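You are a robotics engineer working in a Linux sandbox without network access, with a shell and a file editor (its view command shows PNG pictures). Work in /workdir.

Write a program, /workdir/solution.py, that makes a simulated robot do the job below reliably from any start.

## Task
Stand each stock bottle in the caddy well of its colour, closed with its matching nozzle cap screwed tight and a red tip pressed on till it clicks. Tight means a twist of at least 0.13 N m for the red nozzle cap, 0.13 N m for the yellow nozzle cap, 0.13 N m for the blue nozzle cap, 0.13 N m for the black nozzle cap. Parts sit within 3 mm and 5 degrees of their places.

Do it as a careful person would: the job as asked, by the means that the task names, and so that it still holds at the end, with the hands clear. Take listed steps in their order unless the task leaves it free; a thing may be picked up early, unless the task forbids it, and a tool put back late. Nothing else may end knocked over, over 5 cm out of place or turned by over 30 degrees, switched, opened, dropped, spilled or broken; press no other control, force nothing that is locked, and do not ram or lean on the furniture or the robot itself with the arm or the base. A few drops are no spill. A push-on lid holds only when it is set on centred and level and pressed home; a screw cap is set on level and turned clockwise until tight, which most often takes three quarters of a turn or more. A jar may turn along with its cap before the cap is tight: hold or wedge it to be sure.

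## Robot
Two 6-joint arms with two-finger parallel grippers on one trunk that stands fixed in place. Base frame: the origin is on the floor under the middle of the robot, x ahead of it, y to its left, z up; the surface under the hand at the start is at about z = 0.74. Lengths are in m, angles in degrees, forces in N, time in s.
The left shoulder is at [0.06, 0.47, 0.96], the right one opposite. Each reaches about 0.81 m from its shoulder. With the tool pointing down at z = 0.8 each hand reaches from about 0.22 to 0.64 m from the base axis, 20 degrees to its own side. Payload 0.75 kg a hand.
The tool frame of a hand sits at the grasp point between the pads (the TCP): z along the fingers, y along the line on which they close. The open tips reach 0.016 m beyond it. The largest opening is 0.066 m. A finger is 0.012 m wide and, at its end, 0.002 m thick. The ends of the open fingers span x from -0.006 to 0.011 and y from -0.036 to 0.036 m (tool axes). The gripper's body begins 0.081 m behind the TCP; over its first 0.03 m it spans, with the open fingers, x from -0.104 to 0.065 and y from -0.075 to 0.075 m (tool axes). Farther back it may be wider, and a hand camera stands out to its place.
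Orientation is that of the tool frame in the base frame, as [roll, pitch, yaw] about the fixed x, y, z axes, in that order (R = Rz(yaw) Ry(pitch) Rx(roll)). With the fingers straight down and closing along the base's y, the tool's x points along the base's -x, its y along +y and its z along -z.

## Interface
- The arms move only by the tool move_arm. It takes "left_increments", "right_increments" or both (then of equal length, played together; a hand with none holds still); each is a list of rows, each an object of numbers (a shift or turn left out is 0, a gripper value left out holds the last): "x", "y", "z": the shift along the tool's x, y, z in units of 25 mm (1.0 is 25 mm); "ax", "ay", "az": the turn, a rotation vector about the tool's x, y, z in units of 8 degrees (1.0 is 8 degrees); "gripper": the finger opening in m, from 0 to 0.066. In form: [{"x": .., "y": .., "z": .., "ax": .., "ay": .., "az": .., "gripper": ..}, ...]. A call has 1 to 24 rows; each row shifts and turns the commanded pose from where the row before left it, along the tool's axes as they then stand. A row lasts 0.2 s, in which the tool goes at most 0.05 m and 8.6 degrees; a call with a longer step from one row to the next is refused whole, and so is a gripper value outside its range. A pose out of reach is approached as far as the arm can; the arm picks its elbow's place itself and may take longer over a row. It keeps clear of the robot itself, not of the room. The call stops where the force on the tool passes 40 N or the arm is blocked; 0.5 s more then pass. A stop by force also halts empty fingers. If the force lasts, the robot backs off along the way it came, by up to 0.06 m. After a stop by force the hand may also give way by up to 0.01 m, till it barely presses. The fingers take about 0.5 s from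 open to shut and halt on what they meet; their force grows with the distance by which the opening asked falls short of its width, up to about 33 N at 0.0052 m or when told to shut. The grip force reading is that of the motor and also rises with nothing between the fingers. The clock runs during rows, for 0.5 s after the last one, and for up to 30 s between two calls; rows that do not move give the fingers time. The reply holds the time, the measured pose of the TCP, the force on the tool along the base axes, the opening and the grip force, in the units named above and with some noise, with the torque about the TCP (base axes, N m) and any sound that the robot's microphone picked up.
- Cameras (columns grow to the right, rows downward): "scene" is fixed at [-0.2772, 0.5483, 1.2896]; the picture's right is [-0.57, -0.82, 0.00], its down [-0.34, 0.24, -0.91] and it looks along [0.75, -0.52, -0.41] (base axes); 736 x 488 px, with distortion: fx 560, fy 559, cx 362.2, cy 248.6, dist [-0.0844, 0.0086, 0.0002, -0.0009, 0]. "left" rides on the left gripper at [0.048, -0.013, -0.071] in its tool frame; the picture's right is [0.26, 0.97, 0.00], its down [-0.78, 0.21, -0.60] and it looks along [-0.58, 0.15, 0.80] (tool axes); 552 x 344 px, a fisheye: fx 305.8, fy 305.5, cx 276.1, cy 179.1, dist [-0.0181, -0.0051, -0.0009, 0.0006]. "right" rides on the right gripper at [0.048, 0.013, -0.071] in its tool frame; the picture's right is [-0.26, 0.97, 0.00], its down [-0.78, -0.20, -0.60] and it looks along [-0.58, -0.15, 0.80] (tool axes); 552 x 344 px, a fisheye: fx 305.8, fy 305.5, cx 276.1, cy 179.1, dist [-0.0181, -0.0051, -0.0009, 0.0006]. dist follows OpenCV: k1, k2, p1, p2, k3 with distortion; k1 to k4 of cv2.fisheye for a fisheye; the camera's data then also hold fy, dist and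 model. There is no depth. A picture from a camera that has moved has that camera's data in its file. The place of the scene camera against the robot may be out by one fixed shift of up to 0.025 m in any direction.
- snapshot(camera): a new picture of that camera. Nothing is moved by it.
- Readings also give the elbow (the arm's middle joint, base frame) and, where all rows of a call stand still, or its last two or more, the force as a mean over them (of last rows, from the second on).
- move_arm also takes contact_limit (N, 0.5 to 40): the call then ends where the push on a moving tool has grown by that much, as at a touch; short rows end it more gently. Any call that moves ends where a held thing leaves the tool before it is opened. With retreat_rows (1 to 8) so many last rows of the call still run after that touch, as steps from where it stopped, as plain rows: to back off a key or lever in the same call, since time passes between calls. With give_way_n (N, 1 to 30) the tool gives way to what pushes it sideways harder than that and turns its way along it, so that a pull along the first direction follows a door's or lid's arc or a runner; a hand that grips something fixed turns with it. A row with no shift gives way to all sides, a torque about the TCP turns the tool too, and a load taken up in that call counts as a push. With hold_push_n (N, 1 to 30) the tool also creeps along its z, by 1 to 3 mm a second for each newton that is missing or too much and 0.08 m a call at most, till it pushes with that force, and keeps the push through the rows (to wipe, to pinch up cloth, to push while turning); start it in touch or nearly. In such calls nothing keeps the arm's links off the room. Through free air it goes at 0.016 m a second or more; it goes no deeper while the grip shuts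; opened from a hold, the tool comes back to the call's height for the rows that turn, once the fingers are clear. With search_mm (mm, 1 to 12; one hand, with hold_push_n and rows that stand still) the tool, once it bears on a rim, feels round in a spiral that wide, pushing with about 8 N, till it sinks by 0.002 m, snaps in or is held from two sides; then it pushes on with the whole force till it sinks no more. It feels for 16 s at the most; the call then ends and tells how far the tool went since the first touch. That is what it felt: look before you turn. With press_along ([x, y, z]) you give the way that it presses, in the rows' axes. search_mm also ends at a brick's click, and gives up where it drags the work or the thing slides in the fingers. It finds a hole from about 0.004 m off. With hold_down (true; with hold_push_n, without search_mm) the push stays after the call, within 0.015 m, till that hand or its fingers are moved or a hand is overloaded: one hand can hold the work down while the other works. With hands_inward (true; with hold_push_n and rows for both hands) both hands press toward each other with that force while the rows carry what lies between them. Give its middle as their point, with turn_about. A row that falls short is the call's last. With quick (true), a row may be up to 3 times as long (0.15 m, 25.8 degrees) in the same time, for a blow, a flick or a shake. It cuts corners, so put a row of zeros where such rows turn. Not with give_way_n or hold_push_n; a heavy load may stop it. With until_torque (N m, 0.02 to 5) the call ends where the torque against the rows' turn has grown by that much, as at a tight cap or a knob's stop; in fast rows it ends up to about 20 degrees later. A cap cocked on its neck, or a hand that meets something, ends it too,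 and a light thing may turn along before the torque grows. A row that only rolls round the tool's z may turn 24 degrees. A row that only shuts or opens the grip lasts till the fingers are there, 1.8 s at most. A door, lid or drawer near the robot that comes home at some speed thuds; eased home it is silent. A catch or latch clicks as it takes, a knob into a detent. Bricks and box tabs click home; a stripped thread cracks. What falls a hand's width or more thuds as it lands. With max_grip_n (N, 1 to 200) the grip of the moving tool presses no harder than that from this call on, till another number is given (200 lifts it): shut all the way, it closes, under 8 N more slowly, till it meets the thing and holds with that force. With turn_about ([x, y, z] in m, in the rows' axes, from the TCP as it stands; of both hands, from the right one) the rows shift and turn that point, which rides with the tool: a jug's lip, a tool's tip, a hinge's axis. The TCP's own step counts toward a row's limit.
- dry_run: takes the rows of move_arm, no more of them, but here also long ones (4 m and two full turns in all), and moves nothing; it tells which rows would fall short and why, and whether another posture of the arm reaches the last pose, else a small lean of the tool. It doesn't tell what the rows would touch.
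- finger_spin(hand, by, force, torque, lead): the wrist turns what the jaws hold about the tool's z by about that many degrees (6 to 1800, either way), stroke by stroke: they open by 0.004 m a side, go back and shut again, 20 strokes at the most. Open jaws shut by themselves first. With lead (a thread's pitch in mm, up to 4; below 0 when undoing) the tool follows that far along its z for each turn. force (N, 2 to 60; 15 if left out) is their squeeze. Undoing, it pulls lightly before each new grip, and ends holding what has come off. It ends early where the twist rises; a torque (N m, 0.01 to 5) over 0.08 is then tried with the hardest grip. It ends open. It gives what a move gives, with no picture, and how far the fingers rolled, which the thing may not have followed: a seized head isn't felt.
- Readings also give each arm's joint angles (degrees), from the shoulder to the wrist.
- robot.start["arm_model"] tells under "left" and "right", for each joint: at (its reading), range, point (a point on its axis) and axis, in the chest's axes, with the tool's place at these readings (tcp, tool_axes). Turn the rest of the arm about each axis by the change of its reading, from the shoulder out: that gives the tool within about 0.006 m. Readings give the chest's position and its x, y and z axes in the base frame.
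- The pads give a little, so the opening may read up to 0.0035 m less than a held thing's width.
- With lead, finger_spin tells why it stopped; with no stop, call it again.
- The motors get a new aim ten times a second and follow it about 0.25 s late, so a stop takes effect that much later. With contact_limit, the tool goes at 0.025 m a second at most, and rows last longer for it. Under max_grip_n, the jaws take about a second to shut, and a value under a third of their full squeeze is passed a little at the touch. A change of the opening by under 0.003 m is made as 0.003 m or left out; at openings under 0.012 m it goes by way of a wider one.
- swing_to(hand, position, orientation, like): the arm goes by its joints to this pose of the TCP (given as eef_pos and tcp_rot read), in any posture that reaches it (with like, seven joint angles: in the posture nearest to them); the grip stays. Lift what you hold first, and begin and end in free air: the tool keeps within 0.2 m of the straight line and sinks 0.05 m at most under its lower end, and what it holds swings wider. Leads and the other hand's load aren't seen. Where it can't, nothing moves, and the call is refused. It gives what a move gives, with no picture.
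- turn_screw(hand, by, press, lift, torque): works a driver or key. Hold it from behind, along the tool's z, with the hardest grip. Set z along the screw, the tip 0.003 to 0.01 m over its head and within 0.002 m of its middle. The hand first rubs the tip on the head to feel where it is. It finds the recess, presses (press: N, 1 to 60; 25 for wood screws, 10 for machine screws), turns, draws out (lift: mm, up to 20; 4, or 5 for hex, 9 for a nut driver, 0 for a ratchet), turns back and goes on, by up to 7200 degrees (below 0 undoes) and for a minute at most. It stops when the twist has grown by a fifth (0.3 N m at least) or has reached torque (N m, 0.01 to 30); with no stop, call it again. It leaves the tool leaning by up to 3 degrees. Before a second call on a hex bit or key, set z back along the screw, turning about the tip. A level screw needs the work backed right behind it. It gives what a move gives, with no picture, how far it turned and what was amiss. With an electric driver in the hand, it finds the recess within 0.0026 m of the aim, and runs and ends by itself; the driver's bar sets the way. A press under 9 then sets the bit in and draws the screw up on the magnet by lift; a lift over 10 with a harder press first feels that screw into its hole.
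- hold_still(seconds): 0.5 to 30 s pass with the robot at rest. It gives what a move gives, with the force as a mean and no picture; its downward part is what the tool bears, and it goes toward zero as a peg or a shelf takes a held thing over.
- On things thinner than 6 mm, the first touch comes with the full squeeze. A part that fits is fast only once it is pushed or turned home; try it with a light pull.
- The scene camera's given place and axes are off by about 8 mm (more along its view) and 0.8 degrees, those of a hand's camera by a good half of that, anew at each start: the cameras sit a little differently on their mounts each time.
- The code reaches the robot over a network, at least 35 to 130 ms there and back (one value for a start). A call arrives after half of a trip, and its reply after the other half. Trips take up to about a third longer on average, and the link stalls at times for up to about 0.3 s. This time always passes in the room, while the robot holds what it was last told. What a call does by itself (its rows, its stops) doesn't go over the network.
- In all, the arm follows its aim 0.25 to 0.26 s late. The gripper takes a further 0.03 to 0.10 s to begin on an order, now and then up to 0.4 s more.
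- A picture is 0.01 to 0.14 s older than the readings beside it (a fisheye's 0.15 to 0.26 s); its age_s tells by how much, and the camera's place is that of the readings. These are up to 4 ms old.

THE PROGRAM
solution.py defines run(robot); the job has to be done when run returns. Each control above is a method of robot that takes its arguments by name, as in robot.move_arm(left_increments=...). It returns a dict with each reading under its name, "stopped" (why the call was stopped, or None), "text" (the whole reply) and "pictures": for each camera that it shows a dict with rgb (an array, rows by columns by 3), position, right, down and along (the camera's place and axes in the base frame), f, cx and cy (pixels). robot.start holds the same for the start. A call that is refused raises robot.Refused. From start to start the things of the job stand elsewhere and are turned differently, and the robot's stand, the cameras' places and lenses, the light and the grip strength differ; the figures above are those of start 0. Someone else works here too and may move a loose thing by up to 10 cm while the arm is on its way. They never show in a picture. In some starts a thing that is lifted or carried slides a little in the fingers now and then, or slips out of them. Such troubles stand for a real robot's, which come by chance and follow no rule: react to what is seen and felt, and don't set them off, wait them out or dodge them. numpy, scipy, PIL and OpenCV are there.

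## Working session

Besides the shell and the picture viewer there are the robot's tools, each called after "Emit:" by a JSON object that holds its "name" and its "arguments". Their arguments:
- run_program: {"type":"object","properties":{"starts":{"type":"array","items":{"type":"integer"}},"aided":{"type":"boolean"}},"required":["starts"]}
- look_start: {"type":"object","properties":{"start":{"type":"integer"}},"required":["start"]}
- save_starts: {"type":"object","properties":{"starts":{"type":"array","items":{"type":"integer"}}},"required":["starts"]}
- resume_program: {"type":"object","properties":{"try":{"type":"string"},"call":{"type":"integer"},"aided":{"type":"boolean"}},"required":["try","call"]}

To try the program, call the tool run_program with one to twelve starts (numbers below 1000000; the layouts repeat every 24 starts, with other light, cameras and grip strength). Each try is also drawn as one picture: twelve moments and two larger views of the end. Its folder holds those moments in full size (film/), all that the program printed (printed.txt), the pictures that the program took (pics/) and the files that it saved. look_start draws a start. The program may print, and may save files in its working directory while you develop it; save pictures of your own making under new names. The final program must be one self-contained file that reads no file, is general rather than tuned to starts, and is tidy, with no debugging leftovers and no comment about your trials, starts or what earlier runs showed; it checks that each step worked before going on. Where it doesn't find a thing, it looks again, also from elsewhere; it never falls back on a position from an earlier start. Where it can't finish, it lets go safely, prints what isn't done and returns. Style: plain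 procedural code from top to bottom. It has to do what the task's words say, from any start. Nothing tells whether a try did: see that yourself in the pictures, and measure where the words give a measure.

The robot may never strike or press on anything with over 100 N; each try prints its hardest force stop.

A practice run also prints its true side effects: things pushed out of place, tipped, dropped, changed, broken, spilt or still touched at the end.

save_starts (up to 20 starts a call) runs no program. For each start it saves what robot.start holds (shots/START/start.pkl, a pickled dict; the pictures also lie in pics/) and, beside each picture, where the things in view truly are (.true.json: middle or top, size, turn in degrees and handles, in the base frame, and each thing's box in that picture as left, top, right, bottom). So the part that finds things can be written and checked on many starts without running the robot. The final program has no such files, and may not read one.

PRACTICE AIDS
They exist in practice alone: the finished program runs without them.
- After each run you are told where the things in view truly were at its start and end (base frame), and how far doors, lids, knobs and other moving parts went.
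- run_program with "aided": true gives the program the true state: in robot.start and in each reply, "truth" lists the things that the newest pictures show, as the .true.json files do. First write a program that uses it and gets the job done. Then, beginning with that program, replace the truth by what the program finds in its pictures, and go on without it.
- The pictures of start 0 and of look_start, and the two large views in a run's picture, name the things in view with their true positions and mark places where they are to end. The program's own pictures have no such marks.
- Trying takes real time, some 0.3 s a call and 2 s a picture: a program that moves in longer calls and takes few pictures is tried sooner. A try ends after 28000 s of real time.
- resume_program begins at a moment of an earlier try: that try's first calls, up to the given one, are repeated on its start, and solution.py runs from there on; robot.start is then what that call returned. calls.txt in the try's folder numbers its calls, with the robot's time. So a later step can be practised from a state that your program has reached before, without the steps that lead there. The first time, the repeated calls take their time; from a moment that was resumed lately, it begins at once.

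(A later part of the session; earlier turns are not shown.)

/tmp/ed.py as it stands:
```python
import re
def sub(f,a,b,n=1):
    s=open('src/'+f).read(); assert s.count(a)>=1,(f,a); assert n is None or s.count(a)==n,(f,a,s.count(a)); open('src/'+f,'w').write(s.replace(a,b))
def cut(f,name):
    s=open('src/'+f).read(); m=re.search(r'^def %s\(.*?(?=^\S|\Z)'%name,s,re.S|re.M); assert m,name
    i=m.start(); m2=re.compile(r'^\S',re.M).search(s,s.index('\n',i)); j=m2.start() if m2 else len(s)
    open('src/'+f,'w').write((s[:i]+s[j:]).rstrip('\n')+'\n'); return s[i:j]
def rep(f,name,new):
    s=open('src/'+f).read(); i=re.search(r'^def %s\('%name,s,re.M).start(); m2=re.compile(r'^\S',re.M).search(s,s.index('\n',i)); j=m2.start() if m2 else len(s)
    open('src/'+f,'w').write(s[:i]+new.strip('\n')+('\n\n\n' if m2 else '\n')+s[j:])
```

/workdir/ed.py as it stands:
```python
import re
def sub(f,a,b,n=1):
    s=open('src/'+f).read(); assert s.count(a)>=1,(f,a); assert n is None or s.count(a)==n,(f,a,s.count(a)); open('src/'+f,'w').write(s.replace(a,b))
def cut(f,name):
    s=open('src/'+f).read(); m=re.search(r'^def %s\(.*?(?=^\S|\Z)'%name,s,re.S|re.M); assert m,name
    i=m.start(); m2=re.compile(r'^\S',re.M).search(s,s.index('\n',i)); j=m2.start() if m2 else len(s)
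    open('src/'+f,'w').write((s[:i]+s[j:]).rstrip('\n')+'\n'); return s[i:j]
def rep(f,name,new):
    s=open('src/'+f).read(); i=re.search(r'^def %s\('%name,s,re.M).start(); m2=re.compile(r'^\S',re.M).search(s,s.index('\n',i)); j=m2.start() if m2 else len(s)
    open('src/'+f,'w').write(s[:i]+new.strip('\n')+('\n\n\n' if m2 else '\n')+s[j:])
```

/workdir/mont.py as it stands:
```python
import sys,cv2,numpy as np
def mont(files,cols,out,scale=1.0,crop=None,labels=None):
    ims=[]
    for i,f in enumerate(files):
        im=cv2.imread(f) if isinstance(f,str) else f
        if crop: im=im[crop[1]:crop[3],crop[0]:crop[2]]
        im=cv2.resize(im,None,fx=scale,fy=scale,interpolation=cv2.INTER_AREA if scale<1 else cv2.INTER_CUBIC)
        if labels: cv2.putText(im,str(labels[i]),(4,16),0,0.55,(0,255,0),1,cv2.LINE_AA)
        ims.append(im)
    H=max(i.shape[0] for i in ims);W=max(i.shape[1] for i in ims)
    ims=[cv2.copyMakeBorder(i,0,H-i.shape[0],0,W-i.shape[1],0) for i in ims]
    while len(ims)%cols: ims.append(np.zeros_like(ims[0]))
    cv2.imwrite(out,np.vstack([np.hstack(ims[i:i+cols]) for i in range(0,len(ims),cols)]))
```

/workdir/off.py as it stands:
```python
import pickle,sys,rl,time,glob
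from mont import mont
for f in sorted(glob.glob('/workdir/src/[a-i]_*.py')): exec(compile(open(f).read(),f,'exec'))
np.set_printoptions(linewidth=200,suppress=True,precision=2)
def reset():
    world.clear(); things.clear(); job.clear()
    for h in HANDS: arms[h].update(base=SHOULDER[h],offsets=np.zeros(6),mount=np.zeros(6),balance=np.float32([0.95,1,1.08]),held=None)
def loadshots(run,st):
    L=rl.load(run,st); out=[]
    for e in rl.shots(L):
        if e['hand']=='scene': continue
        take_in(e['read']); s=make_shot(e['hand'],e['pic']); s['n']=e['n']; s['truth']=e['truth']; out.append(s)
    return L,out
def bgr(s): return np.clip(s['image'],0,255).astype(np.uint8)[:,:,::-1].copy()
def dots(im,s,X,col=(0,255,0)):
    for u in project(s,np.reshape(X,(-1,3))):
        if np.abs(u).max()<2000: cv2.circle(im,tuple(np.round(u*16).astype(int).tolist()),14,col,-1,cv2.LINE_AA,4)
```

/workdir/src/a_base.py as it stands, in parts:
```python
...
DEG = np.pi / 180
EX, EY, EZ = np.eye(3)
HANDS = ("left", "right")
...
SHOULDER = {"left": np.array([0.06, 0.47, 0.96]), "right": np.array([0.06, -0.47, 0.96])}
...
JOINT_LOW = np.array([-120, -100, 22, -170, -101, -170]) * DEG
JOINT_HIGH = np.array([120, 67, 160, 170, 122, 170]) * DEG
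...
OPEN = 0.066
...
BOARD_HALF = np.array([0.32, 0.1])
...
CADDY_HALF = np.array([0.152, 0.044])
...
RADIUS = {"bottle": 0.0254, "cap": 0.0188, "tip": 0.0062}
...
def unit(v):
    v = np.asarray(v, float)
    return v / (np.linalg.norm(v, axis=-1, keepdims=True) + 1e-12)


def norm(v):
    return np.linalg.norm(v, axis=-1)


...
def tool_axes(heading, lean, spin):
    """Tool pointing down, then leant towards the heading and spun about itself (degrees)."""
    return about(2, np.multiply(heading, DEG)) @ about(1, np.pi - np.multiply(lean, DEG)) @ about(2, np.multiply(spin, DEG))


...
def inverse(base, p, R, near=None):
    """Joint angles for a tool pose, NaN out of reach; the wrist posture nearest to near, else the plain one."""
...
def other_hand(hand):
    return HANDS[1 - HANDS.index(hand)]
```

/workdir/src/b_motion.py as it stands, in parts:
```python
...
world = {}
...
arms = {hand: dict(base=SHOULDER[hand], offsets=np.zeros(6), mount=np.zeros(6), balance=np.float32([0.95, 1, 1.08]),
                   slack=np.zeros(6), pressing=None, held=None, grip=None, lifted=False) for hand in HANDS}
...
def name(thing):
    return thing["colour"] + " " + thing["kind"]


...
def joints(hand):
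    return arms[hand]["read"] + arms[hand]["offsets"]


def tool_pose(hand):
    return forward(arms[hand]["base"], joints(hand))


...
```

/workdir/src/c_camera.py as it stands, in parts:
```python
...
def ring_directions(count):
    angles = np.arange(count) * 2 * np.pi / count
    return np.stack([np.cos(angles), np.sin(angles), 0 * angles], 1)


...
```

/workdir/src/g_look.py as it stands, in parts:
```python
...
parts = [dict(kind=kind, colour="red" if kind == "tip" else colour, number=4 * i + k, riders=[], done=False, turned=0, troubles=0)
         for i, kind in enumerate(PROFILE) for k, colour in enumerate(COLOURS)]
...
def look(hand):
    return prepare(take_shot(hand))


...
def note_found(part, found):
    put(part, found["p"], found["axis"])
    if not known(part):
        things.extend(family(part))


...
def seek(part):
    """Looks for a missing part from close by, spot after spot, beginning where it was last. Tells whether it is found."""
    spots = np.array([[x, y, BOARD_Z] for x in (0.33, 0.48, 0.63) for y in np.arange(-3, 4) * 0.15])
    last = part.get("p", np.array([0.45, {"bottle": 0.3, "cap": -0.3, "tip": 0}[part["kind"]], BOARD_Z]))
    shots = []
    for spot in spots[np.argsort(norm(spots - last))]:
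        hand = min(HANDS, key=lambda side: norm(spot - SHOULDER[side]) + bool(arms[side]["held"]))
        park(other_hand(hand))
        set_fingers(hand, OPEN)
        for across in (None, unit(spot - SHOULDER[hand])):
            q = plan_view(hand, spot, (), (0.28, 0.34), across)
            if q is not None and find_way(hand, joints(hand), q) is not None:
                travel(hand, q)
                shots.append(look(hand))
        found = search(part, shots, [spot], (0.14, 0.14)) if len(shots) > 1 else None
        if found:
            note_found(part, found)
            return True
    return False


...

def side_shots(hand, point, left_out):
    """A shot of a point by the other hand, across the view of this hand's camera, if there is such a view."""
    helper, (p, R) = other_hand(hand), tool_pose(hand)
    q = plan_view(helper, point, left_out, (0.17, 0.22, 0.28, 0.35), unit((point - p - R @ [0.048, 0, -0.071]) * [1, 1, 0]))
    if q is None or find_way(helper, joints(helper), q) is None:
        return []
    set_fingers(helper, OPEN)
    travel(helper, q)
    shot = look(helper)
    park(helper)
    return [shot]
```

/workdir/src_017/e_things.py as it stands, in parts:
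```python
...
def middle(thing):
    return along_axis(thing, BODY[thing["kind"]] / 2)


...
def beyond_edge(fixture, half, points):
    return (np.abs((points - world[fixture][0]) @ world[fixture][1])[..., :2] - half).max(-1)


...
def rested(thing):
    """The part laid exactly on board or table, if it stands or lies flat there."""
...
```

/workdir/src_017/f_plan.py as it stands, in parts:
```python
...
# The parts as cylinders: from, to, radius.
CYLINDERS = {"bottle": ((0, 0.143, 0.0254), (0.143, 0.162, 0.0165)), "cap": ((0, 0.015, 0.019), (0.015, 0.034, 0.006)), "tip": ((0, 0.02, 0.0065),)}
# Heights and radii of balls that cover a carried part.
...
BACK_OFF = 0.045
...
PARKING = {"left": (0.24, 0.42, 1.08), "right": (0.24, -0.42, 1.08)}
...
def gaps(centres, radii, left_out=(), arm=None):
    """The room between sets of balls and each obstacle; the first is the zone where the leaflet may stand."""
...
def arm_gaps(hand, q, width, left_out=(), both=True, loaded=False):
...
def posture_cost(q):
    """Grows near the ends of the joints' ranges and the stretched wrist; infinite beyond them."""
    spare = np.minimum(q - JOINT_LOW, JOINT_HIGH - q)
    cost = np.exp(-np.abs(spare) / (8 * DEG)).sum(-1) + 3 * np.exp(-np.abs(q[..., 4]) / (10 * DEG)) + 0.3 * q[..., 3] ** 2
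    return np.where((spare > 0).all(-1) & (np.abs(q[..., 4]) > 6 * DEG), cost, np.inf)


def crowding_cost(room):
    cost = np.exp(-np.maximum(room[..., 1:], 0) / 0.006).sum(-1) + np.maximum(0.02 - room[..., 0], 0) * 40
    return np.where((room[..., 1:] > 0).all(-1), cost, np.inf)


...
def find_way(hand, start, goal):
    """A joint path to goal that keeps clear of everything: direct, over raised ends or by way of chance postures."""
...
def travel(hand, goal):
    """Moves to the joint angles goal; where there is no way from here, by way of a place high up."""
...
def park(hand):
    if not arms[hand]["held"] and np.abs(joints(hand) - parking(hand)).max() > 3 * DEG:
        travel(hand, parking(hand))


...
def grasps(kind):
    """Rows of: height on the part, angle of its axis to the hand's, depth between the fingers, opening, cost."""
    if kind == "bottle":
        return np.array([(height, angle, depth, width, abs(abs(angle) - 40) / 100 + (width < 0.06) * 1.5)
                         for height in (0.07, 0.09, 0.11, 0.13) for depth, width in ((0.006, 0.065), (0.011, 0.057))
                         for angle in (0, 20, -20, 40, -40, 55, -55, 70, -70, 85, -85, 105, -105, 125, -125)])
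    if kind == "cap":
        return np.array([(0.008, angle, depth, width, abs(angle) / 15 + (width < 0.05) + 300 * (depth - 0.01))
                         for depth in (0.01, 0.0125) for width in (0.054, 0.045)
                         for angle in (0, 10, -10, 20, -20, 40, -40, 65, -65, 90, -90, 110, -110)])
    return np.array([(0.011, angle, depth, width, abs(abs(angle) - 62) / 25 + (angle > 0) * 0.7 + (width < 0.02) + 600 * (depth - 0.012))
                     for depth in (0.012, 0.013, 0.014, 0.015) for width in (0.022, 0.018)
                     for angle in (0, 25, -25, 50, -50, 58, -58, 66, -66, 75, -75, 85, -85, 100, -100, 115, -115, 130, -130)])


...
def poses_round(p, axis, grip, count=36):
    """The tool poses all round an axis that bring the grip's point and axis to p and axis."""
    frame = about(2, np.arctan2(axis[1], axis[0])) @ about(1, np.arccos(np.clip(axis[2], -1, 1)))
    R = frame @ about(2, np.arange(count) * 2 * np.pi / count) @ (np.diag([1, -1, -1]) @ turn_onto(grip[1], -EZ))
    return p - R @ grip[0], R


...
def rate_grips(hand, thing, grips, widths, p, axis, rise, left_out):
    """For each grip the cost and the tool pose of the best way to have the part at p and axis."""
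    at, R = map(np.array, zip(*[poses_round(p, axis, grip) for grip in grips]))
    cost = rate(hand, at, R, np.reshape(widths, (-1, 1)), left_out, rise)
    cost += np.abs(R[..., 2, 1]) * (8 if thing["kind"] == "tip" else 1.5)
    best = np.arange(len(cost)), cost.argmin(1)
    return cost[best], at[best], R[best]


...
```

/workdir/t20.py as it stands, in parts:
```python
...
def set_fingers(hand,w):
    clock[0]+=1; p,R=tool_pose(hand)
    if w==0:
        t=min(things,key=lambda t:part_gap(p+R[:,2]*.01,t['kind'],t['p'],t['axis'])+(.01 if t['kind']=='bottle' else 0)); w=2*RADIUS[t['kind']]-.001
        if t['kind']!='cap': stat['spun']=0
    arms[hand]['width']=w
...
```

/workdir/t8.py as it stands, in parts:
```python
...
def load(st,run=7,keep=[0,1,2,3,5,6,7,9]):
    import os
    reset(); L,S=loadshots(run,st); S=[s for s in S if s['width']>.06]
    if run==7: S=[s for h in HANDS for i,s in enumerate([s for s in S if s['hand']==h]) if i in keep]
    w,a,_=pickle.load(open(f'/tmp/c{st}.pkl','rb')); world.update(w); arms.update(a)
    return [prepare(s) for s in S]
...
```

```bash
cd /workdir; ./py t24.py 17:97:402,508,730 17:108:616,396,939 | cut -c1-120; cat t25.py
```

```text
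97 402 l tip True err [ 4.8 -6.3  3.9] side [ 1.8  0.6 -0.2] base [-0.5  1.   0.7] grip [ 0.9 -0.8 -7. ] ang 93 3.1s [11
97 508 l tip True err [ 2.9 -2.5  2.9] side [1.5 0.5 0.2] base [ 1.  -0.2  0.8] grip [-1.4  0.2 -1.2] ang 93 3.0s [164, 
97 730 l tip True err [ 0.9 -2.2  2.4] side [ 0.7  1.6 -1.3] base [ 0.5  0.5 -0.7] grip [ 0.  -0.6 -3. ] ang 93 3.0s [17
108 396 r tip True err [-1.8  1.5  2.4] side [ 2.4 -1.1 -0.2] base [ 1.8 -0.6 -0.3] grip [-2.  -1.1 -0.4] ang 92 3.1s [1
108 616 r tip True err [5.6 4.1 3.7] side [-0.6 -1.1 -1.1] base [-1.9  1.2  0. ] grip [ 2.9 -0.9 -6.6] ang 87 3.2s [142,
108 939 l tip True err [ 0.5 -1.2  1.3] side [ 0.4 -2.9  0. ] base [-3.   0.6  0.2] grip [ 0.6  1.2 -3.7] ang 85 3.1s [2
# tip in tool frame through each carry
from dv import *
for a in sys.argv[1:]:
    run,st=map(int,a.split(':')); r=Run(run,st)
    for line in open(f'runs/{run:03d}_start{st}/trace.txt'):
        if ' shut ' in line and ('[ 11.' in line or '[11.' in line):
            n=int(line.split()[0]); h=line.split(' shut ')[1].split()[0]
            e=[e for e in r.states if e[0]>=n][0]; restore(e[2]['state']); out=[]
            for m in range(n-1,n+12):
                if r.by[m][1]=='snapshot' or (m>n and r.by[m][1]=='move_arm' and h+'_increments' not in r.by[m][2]): continue
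                for x in arms.values(): x['held']=None
                take_in(r.reading(m)); p,R=tool_pose(h)
                T=min((t for t in r.reading(m)['truth'] if t['name'].endswith('tip')),key=lambda t:norm(np.array(t['centre'])-p))
                v=(np.array(T['centre'])-p)@R*1000; out.append('%.0f,%.0f'%(v[0],v[2])+('(%.1f F%.0f)'%(arms[h]['width']*1000,r.reading(m)[h+'_contact_force'][2]) if m==n else ''))
            print(st,n,h[0],line.split(h)[1].split('cost')[0][6:-7],' '.join(out[:7]),'w%.1f'%(arms[h]['width']*1000),'roll %.0f'%0)
```

View /workdir/v/a.png

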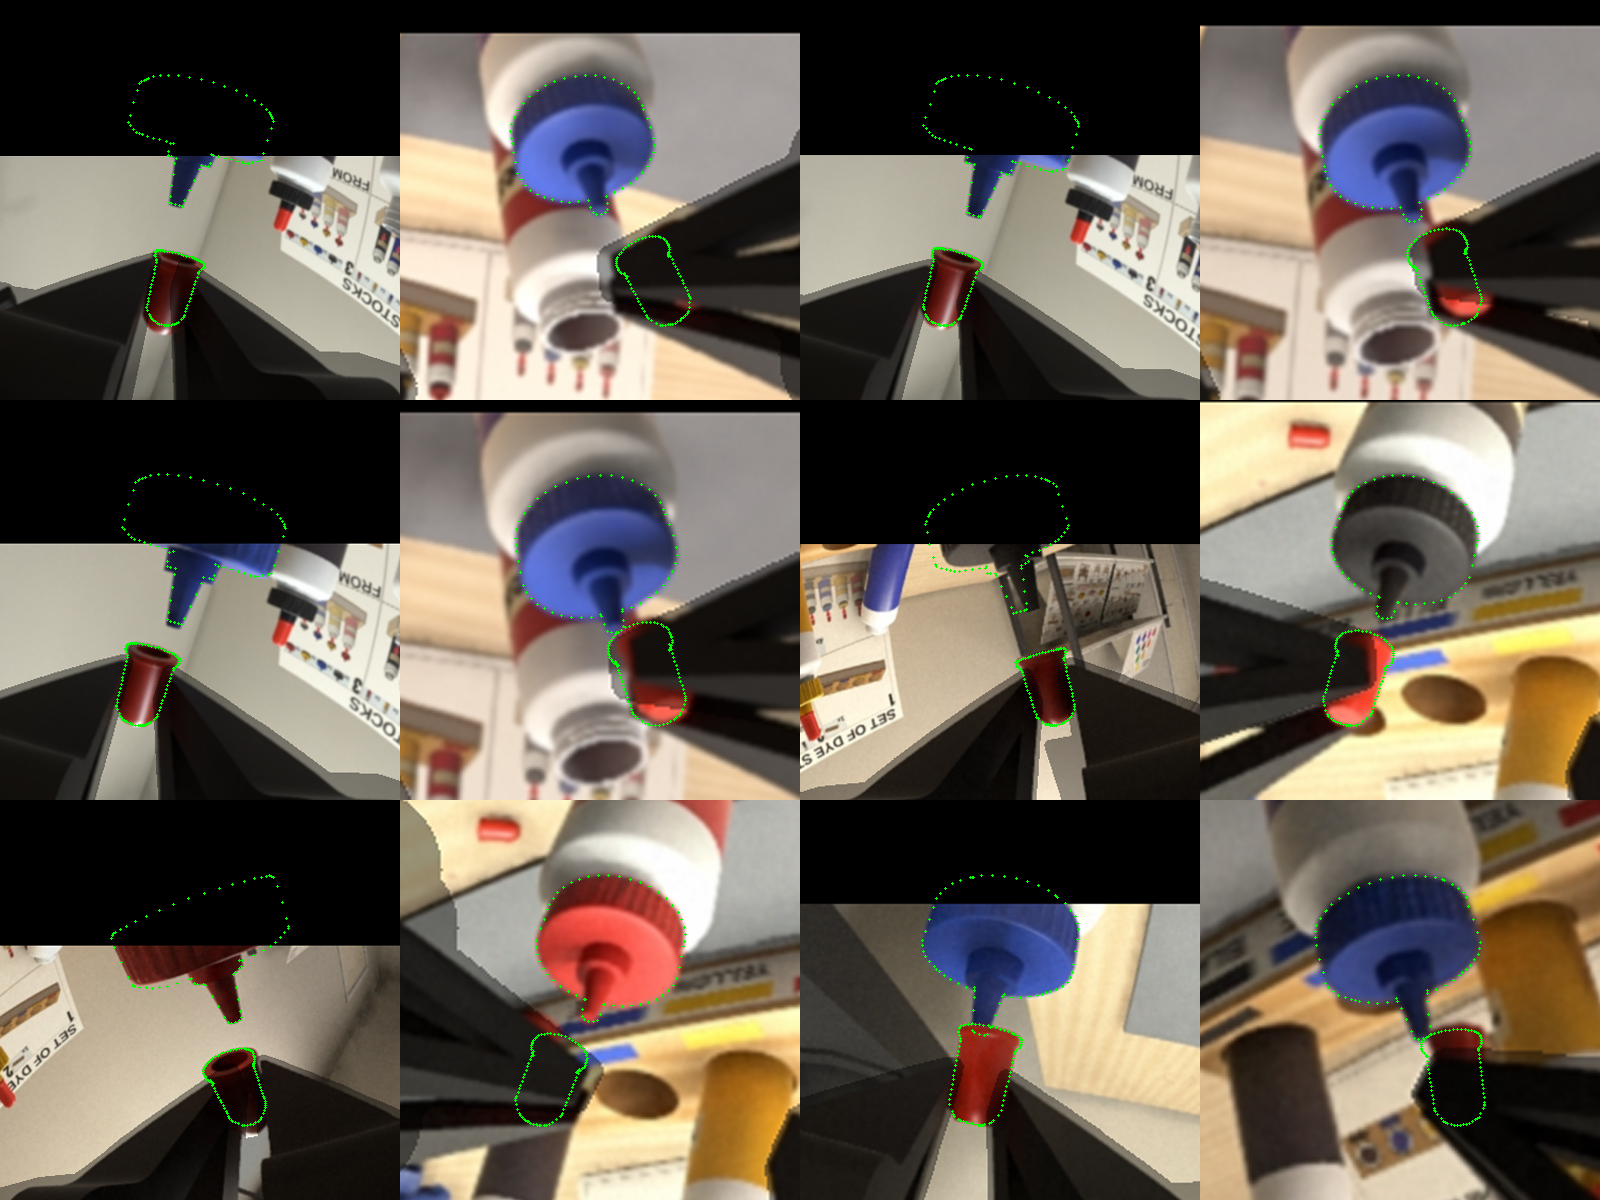

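```bash
cd /workdir; cat t20.py; cat > /tmp/e4.py <<'E'
from ed import *
rep('f_plan.py','rate','''
def rate(hand, p, R, width, shut, left_out, rise):
    """The cost of tool poses at a part, with the fingers open and shut, on the way up by rise and on the way back along the fingers."""
    base, both = arms[hand]["base"], arms[other_hand(hand)]["held"] is not None
    q = inverse(base, p, R)
    up, back = inverse(base, p + rise, R, q), inverse(base, p - BACK_OFF * R[..., 2], R, q)
    cost = np.mean([posture_cost(stage) for stage in (q, up, back)], 0) + 0.1 * np.abs(np.nan_to_num(q[..., 5]))
    for stage, widths, share in ((q, width, 0.7), (q, shut, 0.4), (up, shut, 0.5), (back, width, 0.5)):
        for opening in np.unique(widths):
            left = np.isfinite(cost) & (widths == opening)
            if left.any():
                cost[left] += share * crowding_cost(arm_gaps(hand, stage[left], opening, left_out, both))
    return cost
''')
sub('f_plan.py','cost = rate(hand, at, R, np.reshape(widths, (-1, 1)), left_out, rise)','cost = rate(hand, at, R, np.reshape(widths, (-1, 1)), 2 * RADIUS[thing["kind"]], left_out, rise)')
rep('f_plan.py','plan_view','''
def plan_view(hand, point, left_out, distances, wanted):
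    """Joint angles from which the hand's camera has a free view of a point, from near one of the wanted directions."""
    side = 1 if hand == "left" else -1
    grip = np.array([0.049, -0.013 * side, -0.071]), unit([0.39, -0.1 * side, -0.914])
    ways = np.vstack([np.cos(rise) * ring_directions(18) + np.sin(rise) * EZ for rise in np.array([20, 35, 50, 70]) * DEG])
    sight = gaps(point + ways[:, None] * np.linspace(0.05, max(distances), 12)[:, None], 0.008, left_out, other_hand(hand))[:, 1:]
    sight[:, 1] = 1
    best, free = (np.inf, None), ways[sight.min(1) > 0]
    for rank, distance in enumerate(distances if len(free) else ()):
        q = inverse(arms[hand]["base"], *map(np.array, zip(*[poses_round(point + distance * way, way, grip, 12) for way in free])))
        cost = posture_cost(q) + 0.2 * np.abs(q - joints(hand)).sum(-1) + 0.5 * rank
        cost += 4 * norm(free[:, None] - unit(wanted)).min(1)[:, None]
        q, cost = q[np.isfinite(cost)], cost[np.isfinite(cost)]
        if len(q):
            cost += crowding_cost(arm_gaps(hand, q, OPEN) - 0.015)
            cost += 2 * (arm_gaps(hand, 0.85 * q + 0.15 * joints(hand), OPEN).min(-1) < 0.02)
            best = min(best, (cost.min(), q[cost.argmin()]), key=lambda entry: entry[0])
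    return best[1]
''')
rep('g_look.py','side_shots','''
def side_shots(hand, point, left_out):
    """A shot of a point by the other hand, across the view of this hand's camera, if there is such a view.

    A finger would hide a tip from the side, so that is seen from higher up and from beyond the fingers' ends.
    """
    helper, (p, R) = other_hand(hand), tool_pose(hand)
    ray = unit((point - p - R @ [0.048, 0, -0.071]) * [1, 1, 0])
    slant = 0.75 * ray + 0.8 * EZ if arms[hand]["held"]["kind"] == "tip" else 0.35 * EZ
    q = plan_view(helper, point, left_out, (0.17, 0.22, 0.28, 0.35), [slant + side * np.cross(ray, EZ) for side in (1, -1)])
    if q is None or find_way(helper, joints(helper), q) is None:
        return []
    set_fingers(helper, OPEN)
    travel(helper, q)
    shot = look(helper)
    park(helper)
    return [shot]
''')
sub('g_look.py','''        for across in (None, unit(spot - SHOULDER[hand])):
            q = plan_view(hand, spot, (), (0.28, 0.34), across)''','''        across = unit(np.cross(spot - SHOULDER[hand], EZ))
        for wanted in ([EZ], [0.8 * EZ + across, 0.8 * EZ - across]):
            q = plan_view(hand, spot, (), (0.28, 0.34), wanted)''')
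sub('f_plan.py','abs(abs(angle) - 62) / 25 + (angle > 0) * 0.7 +','abs(abs(angle) - 62) / 25 + (angle > 0) * 0.7 + 2 * (abs(angle) > 90) +')
E
./py /tmp/e4.py; ./py t20.py -v 58 2>&1 | tail -30 | cut -c1-200
```

```text
# planning dry run with a perfect robot
exec(open('off.py').read())
import traceback
G=globals(); clock=[0.0]; VERB='-v' in sys.argv; stat={}
def setq(hand,q):
    arms[hand]['read']=q-arms[hand]['offsets']
    a=arms[hand]
    if a['held']:
        p,R=tool_pose(hand); put(a['held'],p+R@a['grip'][0],R@a['grip'][1])
def follow(hand,path,lead=1,touching=False,**o):
    require(np.isfinite(path).all(),'reach'); require(((path>JOINT_LOW-.01)&(path<JOINT_HIGH+.01)).all(),'joint limit %s'%(np.array(path)[-1]/DEG))
    clock[0]+=len(path)*.2+.7
    if 'until_torque' in o or (touching and stat.get('spun',0)>0 and hand=='right'): stat['spun']=stat.get('spun',0)+(path[-1][5]-joints(hand)[5])/DEG
    if not touching: setq(hand,path[-1])
    job['reply']=dict(stopped=None,left_gripper_force=0,right_gripper_force=0,right_torque=[0,0,.3*(stat.get('spun',0)>440)]); job['heard']='snap'; return job['reply']
def press(hand,steps,**o):
    q=joints(hand); P=[]
    for p,R,f in steps: q=inverse(arms[hand]['base'],p,R,q); P.append(q)
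    r=follow(hand,np.array(P),touching=True,**o); setq(hand,q); return r
def twist(): return job['reply']['right_torque'][2]
def set_fingers(hand,w):
    clock[0]+=1; p,R=tool_pose(hand)
    if w==0:
        t=min(things,key=lambda t:part_gap(p+R[:,2]*.01,t['kind'],t['p'],t['axis'])+(.01 if t['kind']=='bottle' else 0)); w=2*RADIUS[t['kind']]-.001
        if t['kind']!='cap': stat['spun']=0
    arms[hand]['width']=w
def look(hand): clock[0]+=1.2; stat['looks']=stat.get('looks',0)+1; return dict(at=np.zeros(3))
def fit(t,*a,**k): return dict(t,match=1,shown=99)
def line_up(*a): return True
def wait(*a): return job['reply']
def check_done(s): pass
def views_of(*a): return []
def fit_caddy(*a): return world['caddy'],1
def survey(*a): return []
def calibrate(s): return True
def take_stock(s): pass
def find_caddy(s): pass
def take_in(r): job['reply']=dict(left_gripper_force=0,right_gripper_force=0)
def get_bearings(): return []
def wrapf(n,fmt):
    f=G[n]
    def g(*a,**k):
        t0=time.process_time(); r=f(*a,**k); stat[n]=stat.get(n,0)+time.process_time()-t0; s=fmt(r,*a,**k)
        if s: out.append(s)
        return r
    G[n]=g
last={}
wrapf('plan_grasp',lambda r,*a,**k:last.update(r))
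wrapf('shut_on',lambda r,h,t,o:'%s%s:%s%d/%d=%.0f'%(t['colour'][:3] if t['kind']=='bottle' else '',t['kind'][0],h[0].upper(),last['grasp'][0]*1000,last['grasp'][1],last['cost']))
wrapf('set_down',lambda r,h,p,a:'@%d,%d'%(p[0]*1000,p[1]*1000))
wrapf('side_shots',lambda r,*a:'' if r else 'NOSIDE')
wrapf('lay_handier',lambda r,*a:'RELAY' if r else 'norelay')
def _nw(r,h,a,b):
    if r is not None: return ''
    lo=family(arms[h]['held']) if arms[h]['held'] else ()
    g=arm_gaps(h,np.array([a,b]),arms[h]['width'],lo,loaded=bool(lo))
    return 'NOWAY(%s %s %s %s %s %s)'%(h,sys._getframe(2).f_code.co_name,sys._getframe(3).f_code.co_name,g.argmin(1),np.round(g.min(1)*1000),np.round(np.array([a,b])/DEG).tolist()) if VERB else 'NOWAY'
wrapf('find_way',_nw)
wrapf('stand_in_well',lambda r,*a:'\n   ')
wrapf('plan_station',lambda *a:''); wrapf('plan_view',lambda *a:'')
class Rb: start=None; Refused=KeyError
for st in [int(a) for a in sys.argv[1:] if a!='-v']:
    reset(); w,a,_=pickle.load(open(f'/tmp/c{st}.pkl','rb')); world.update(w); out=[]; clock[0]=0; stat.clear()
    for p in parts: p.update(riders=[],done=False,turned=0,troubles=0); p.pop('p',None)
    for t in pickle.load(open(f'/tmp/th{st}.pkl','rb')): note_found(parts[t['number']],rested(t))
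    for h in HANDS: arms[h].update(read=inverse(SHOULDER[h],np.array(PARKING[h]),tool_axes(0,0,0)),width=OPEN,lifted=False)
    t0=time.process_time()
    try: run(Rb)
    except Exception: traceback.print_exc()
    print(st,'L%d'%(st%24),'done %d'%sum(p['done'] for p in parts),'sim %.0f cpu %.0f'%(clock[0],time.process_time()-t0),{k:round(v) for k,v in stat.items() if k in('looks','plan_grasp','find_way','plan_station','plan_view')},'\n   ',' '.join(out).rstrip(),flush=True)
Trouble: there is no way to bring the blue bottle between the hands.
Trouble: there is no way to bring the blue bottle between the hands.
Trouble: there is no way to bring the blue bottle between the hands.
Trouble: there is no way to bring the blue bottle between the hands.
Trouble: there is no way to bring the black bottle between the hands.
Trouble: there is no way to bring the black bottle between the hands.
Trouble: there is no way to bring the black bottle between the hands.
Trouble: there is no way to bring the black bottle between the hands.
Trouble: there is no way to take the red tip.
Trouble: there is no way to take the red tip.
Trouble: there is no way to take the red tip.
Trouble: there is no way to take the red tip.
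Trouble: there is no way to bring the blue bottle between the hands.
Trouble: there is no way to bring the blue bottle between the hands.
Trouble: there is no way to bring the blue bottle between the hands.
Trouble: there is no way to bring the blue bottle between the hands.
Trouble: there is no way to bring the black bottle between the hands.
Trouble: there is no way to bring the black bottle between the hands.
Trouble: there is no way to bring the black bottle between the hands.
Trouble: there is no way to bring the black bottle between the hands.
Trouble: there is no way to bring the blue bottle between the hands.
Trouble: there is no way to bring the blue bottle between the hands.
Trouble: there is no way to bring the black bottle between the hands.
Trouble: there is no way to bring the black bottle between the hands.
Not done: the red bottle.
Not done: the yellow bottle.
Not done: the blue bottle.
Not done: the black bottle.
58 L10 done 0 sim 315 cpu 309 {'plan_grasp': 304, 'plan_station': 29, 'find_way': 2, 'looks': 14, 'plan_view': 0} 
    yelb:L130/-40=1 @360,-109 c:R8/0=2 yelb:L90/-85=1 norelay norelay norelay norelay redb:L130/-40=1 @450,-79 c:R8/0=2 redb:L90/-85=1 norelay norelay norelay norelay norelay norelay norelay norelay n
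```

```bash
cd /workdir; cat > /tmp/e5.py <<'E'
from ed import *
sub('f_plan.py','''CYLINDERS = {"bottle": ((0, 0.143, 0.0254), (0.143, 0.162, 0.0165)), "cap": ((0, 0.015, 0.019), (0.015, 0.034, 0.006)), "tip": ((0, 0.02, 0.0065),)}''',
'''CYLINDERS = {"bottle": ((0, 0.143, 0.0254), (0.143, 0.162, 0.016)), "cap": ((0, 0.015, 0.019), (0.015, 0.034, 0.0038)), "tip": ((0, 0.02, 0.0065),)}''')
E
./py /tmp/e5.py; (./py t20.py -v 58 2>&1 | uniq -c | tail -30 | cut -c1-400 > /tmp/o1 & ./py t20.py -v 49 2>&1 | uniq -c | cut -c1-400; wait; cat /tmp/o1)
```

```text
      1 Not done: the black bottle.
      1 49 L1 done 3 sim 721 cpu 40 {'plan_view': 2, 'plan_grasp': 30, 'plan_station': 13, 'find_way': 7, 'looks': 42} 
      1     blub:L130/-20=0 @360,-49 c:R8/0=1 blub:L90/-85=1 t:R11/-85=6 blub:R130/-20=0 
      1     yelb:L130/-20=0 @360,-49 c:R8/0=2 yelb:L90/-85=1 t:L11/-85=5 yelb:R130/-20=0 
      1     redb:L130/-20=0 @375,-34 c:R8/0=6 redb:L90/-85=1 t:L11/-85=9 redb:L130/-40=1
     10 Trouble: there is no way to take the red tip.
      1 Not done: the black bottle.
      1 58 L10 done 3 sim 896 cpu 240 {'plan_grasp': 225, 'plan_station': 17, 'find_way': 11, 'looks': 49, 'plan_view': 2} 
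      1     yelb:L130/-40=1 @360,-109 c:R8/0=2 yelb:L90/-85=1 t:R11/-85=7 norelay yelb:L130/-40=0 
      1     redb:L130/-40=1 @360,-109 c:R8/0=2 redb:L90/-85=1 t:L11/-85=4 norelay redb:L130/-40=1 
      1     blub:L130/-40=1 @360,-109 c:R8/0=2 blub:L90/-85=1 NOWAY(left travel grasp [ 7 11] [ 8. 13.] [[-64.0, 47.0, 104.0, -5.0, -56.0, 3.0], [-64.0, 46.0, 71.0, 21.0, 50.0, 51.0]]) t:L11/-85=10 blub:R130/-40=1 
      1     blab:L130/-20=0 @360,-64 c:R8/0=2 blab:L90/-85=1 norelay norelay norelay norelay norelay norelay norelay norelay norelay norelay
```

```bash
cd /workdir; cat > t31.py <<'E'
exec(open('off.py').read())
st=58
reset(); w,a,_=pickle.load(open(f'/tmp/c{st}.pkl','rb')); world.update(w)
for t in pickle.load(open(f'/tmp/th{st}.pkl','rb')): note_found(parts[t['number']],rested(t))
for h in HANDS: arms[h].update(read=inverse(SHOULDER[h],np.array(PARKING[h]),tool_axes(0,0,0)),width=OPEN,lifted=False)
for t in things: print(name(t),middle(t)*1000,t['axis'],'caddy %.0f board %.0f'%(beyond_edge('caddy',CADDY_HALF,middle(t))*1000,beyond_edge('board',BOARD_HALF,middle(t))*1000))
print(world['caddy'][0],world['caddy'][1][:,0],world['board'][0],world['board'][1][:,0])
tip=max((t for t in things if t['kind']=='tip'),key=lambda t:t['p'][0])
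res=[]
for h in HANDS:
  R=tool_axes(*np.meshgrid(np.arange(-90,91,6),np.arange(0,80,4),np.arange(-180,180,7.5),indexing='ij')).reshape(-1,3,3)
  for depth in (.012,.014,.015):
    p=middle(tip)-R@[.0034,0,depth]; q=inverse(arms[h]['base'],p,R); ok=np.isfinite(q).all(1)
    ok&=((q>JOINT_LOW)&(q<JOINT_HIGH+[0,3*DEG,0,0,0,0])).all(1)
    if not ok.any(): continue
    g=np.minimum(arm_gaps(h,q[ok],.02,[tip],False),arm_gaps(h,q[ok],.0124,[tip],False))
    skew=np.arcsin(R[ok][:,:,1]@tip['axis'])/DEG; roll=np.arcsin(R[ok][:,2,1])/DEG
    for lim in (4,15,30,90):
        s=np.where((abs(skew)<lim),g[:,1:].min(1),-1); i=s.argmax()
        print(h,depth,lim,'gap %.1f'%(s[i]*1000),g[i,1:].argmin()+1,'skew %.0f roll %.0f'%(skew[i],roll[i]),q[ok][i]/DEG,R[ok][i][:,2],'leaflet %.0f'%(g[i,0]*1000))
E
./py t31.py
```

```text
red bottle [579.61 304.22 808.  ] [0. 0. 1.] caddy 165 board -3
yellow bottle [411.4  294.84 808.  ] [0. 0. 1.] caddy 157 board -7
blue bottle [554.94 191.28 808.  ] [0. 0. 1.] caddy 52 board -50
black bottle [422.82 170.4  808.  ] [0. 0. 1.] caddy 76 board -18
red cap [ 370.73 -305.16  747.5 ] [0. 0. 1.] caddy 139 board 37
yellow cap [ 355.54 -218.    747.5 ] [0. 0. 1.] caddy 146 board 51
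blue cap [ 457.75 -287.21  756.5 ] [0. 0. 1.] caddy 122 board -47
black cap [ 581.37 -246.74  756.5 ] [0. 0. 1.] caddy 82 board -26
red tip [384.6  -22.95 746.54] [-0.6  -0.8  -0.05] caddy 116 board 21
red tip [469.03   3.99 755.54] [ 0.33 -0.94 -0.05] caddy 31 board -63
red tip [416.     7.37 755.54] [ 0.74  0.67 -0.05] caddy 84 board -10
red tip [621.87 117.35 746.54] [-0.31  0.95 -0.05] caddy 34 board 17
[ 0.54 -0.01  0.8 ] [ 0.01 -1.    0.  ] [ 0.51 -0.01  0.75] [ 0.01 -1.    0.  ]
left 0.012 4 gap -20.2 4 skew 1 roll 10 [-31.12  69.18  33.23  -4.36  57.99  42.55] [ 0.25 -0.23 -0.94] leaflet -2
left 0.012 15 gap -16.5 4 skew -12 roll 12 [-30.47  69.84  31.92  -6.88  59.29  57.56] [ 0.23 -0.25 -0.94] leaflet -4
left 0.012 30 gap -16.5 4 skew -12 roll 12 [-30.47  69.84  31.92  -6.88  59.29  57.56] [ 0.23 -0.25 -0.94] leaflet -4
left 0.012 90 gap -12.9 4 skew 56 roll -5 [-32.28  68.93  33.72   0.92  57.37 -17.64] [ 0.3  -0.17 -0.94] leaflet -10
left 0.014 4 gap -18.6 7 skew -1 roll 3 [-27.65  69.93  32.37 -17.02  59.59  52.17] [ 0.17 -0.37 -0.91] leaflet -13
left 0.014 15 gap -16.9 7 skew -14 roll 12 [ -24.06   68.47   38.7   -30.82   56.74 -135.04] [ 0.11 -0.52 -0.85] leaflet -24
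left 0.014 30 gap -16.9 7 skew -14 roll 12 [ -24.06   68.47   38.7   -30.82   56.74 -135.04] [ 0.11 -0.52 -0.85] leaflet -24
left 0.014 90 gap -12.5 7 skew 57 roll -8 [-31.53  68.47  34.29  -1.82  57.31 -17.32] [ 0.28 -0.2  -0.94] leaflet -13
left 0.015 4 gap -18.2 7 skew -1 roll 3 [-27.62  69.67  32.72 -17.04  59.51  52.23] [ 0.17 -0.37 -0.91] leaflet -13
left 0.015 15 gap -16.6 7 skew -14 roll 12 [ -24.02   68.25   38.98  -30.85   56.71 -134.96] [ 0.11 -0.52 -0.85] leaflet -23
left 0.015 30 gap -16.6 7 skew -14 roll 12 [ -24.02   68.25   38.98  -30.85   56.71 -134.96] [ 0.11 -0.52 -0.85] leaflet -23
left 0.015 90 gap -12.3 4 skew 57 roll -8 [-31.53  68.22  34.63  -1.82  57.23 -17.31] [ 0.28 -0.2  -0.94] leaflet -12
```

```bash
cd /workdir; sed -i 's/^res=\[\]/things[:]=[t for t in things if t["kind"]!="bottle"]; job["gone"]=[0,1,2,3]; print([well_floor(c)[0] for c in COLOURS])/' t31.py; ./py t31.py | tail -14
```

```text
[ 0.54 -0.01  0.8 ] [ 0.01 -1.    0.  ] [ 0.51 -0.01  0.75] [ 0.01 -1.    0.  ]
[array([0.55, 0.1 , 0.76]), array([0.55, 0.02, 0.76]), array([ 0.55, -0.05,  0.76]), array([ 0.55, -0.13,  0.76])]
left 0.012 4 gap -7.6 4 skew -1 roll 4 [ -23.11   67.61   42.54  -36.79   53.4  -114.47] [ 0.12 -0.57 -0.81] leaflet -24
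left 0.012 15 gap -5.8 4 skew 10 roll -17 [-20.7   66.62  49.87 -56.13  48.87  68.11] [ 0.15 -0.73 -0.67] leaflet -28
left 0.012 30 gap -5.8 4 skew 10 roll -17 [-20.7   66.62  49.87 -56.13  48.87  68.11] [ 0.15 -0.73 -0.67] leaflet -28
left 0.012 90 gap -1.9 2 skew -70 roll 16 [-30.39  67.91  36.15  -7.08  57.01 147.98] [ 0.23 -0.25 -0.94] leaflet -2
left 0.014 4 gap -4.6 4 skew 0 roll 10 [ -20.4    69.93   41.37  -48.12   56.69 -108.12] [ 0.07 -0.69 -0.72] leaflet -33
left 0.014 15 gap -3.1 4 skew -5 roll 15 [ -20.43   69.81   41.62  -48.17   56.59 -115.54] [ 0.07 -0.69 -0.72] leaflet -34
left 0.014 30 gap -3.1 4 skew -5 roll 15 [ -20.43   69.81   41.62  -48.17   56.59 -115.54] [ 0.07 -0.69 -0.72] leaflet -34
left 0.014 90 gap -0.1 2 skew -71 roll 17 [-29.69  68.64  34.27  -9.45  59.09 147.89] [ 0.2  -0.28 -0.94] leaflet -4
left 0.015 4 gap -4.6 4 skew 0 roll 10 [ -20.34   69.73   41.65  -48.16   56.69 -108.01] [ 0.07 -0.69 -0.72] leaflet -33
left 0.015 15 gap -2.4 4 skew -5 roll 15 [ -20.37   69.6    41.9   -48.21   56.59 -115.43] [ 0.07 -0.69 -0.72] leaflet -34
left 0.015 30 gap -2.4 4 skew -5 roll 15 [ -20.37   69.6    41.9   -48.21   56.59 -115.43] [ 0.07 -0.69 -0.72] leaflet -34
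left 0.015 90 gap 0.1 2 skew 69 roll -24 [-27.17  69.94  32.39 -17.18  59.69 -37.31] [ 0.17 -0.37 -0.91] leaflet -36
```

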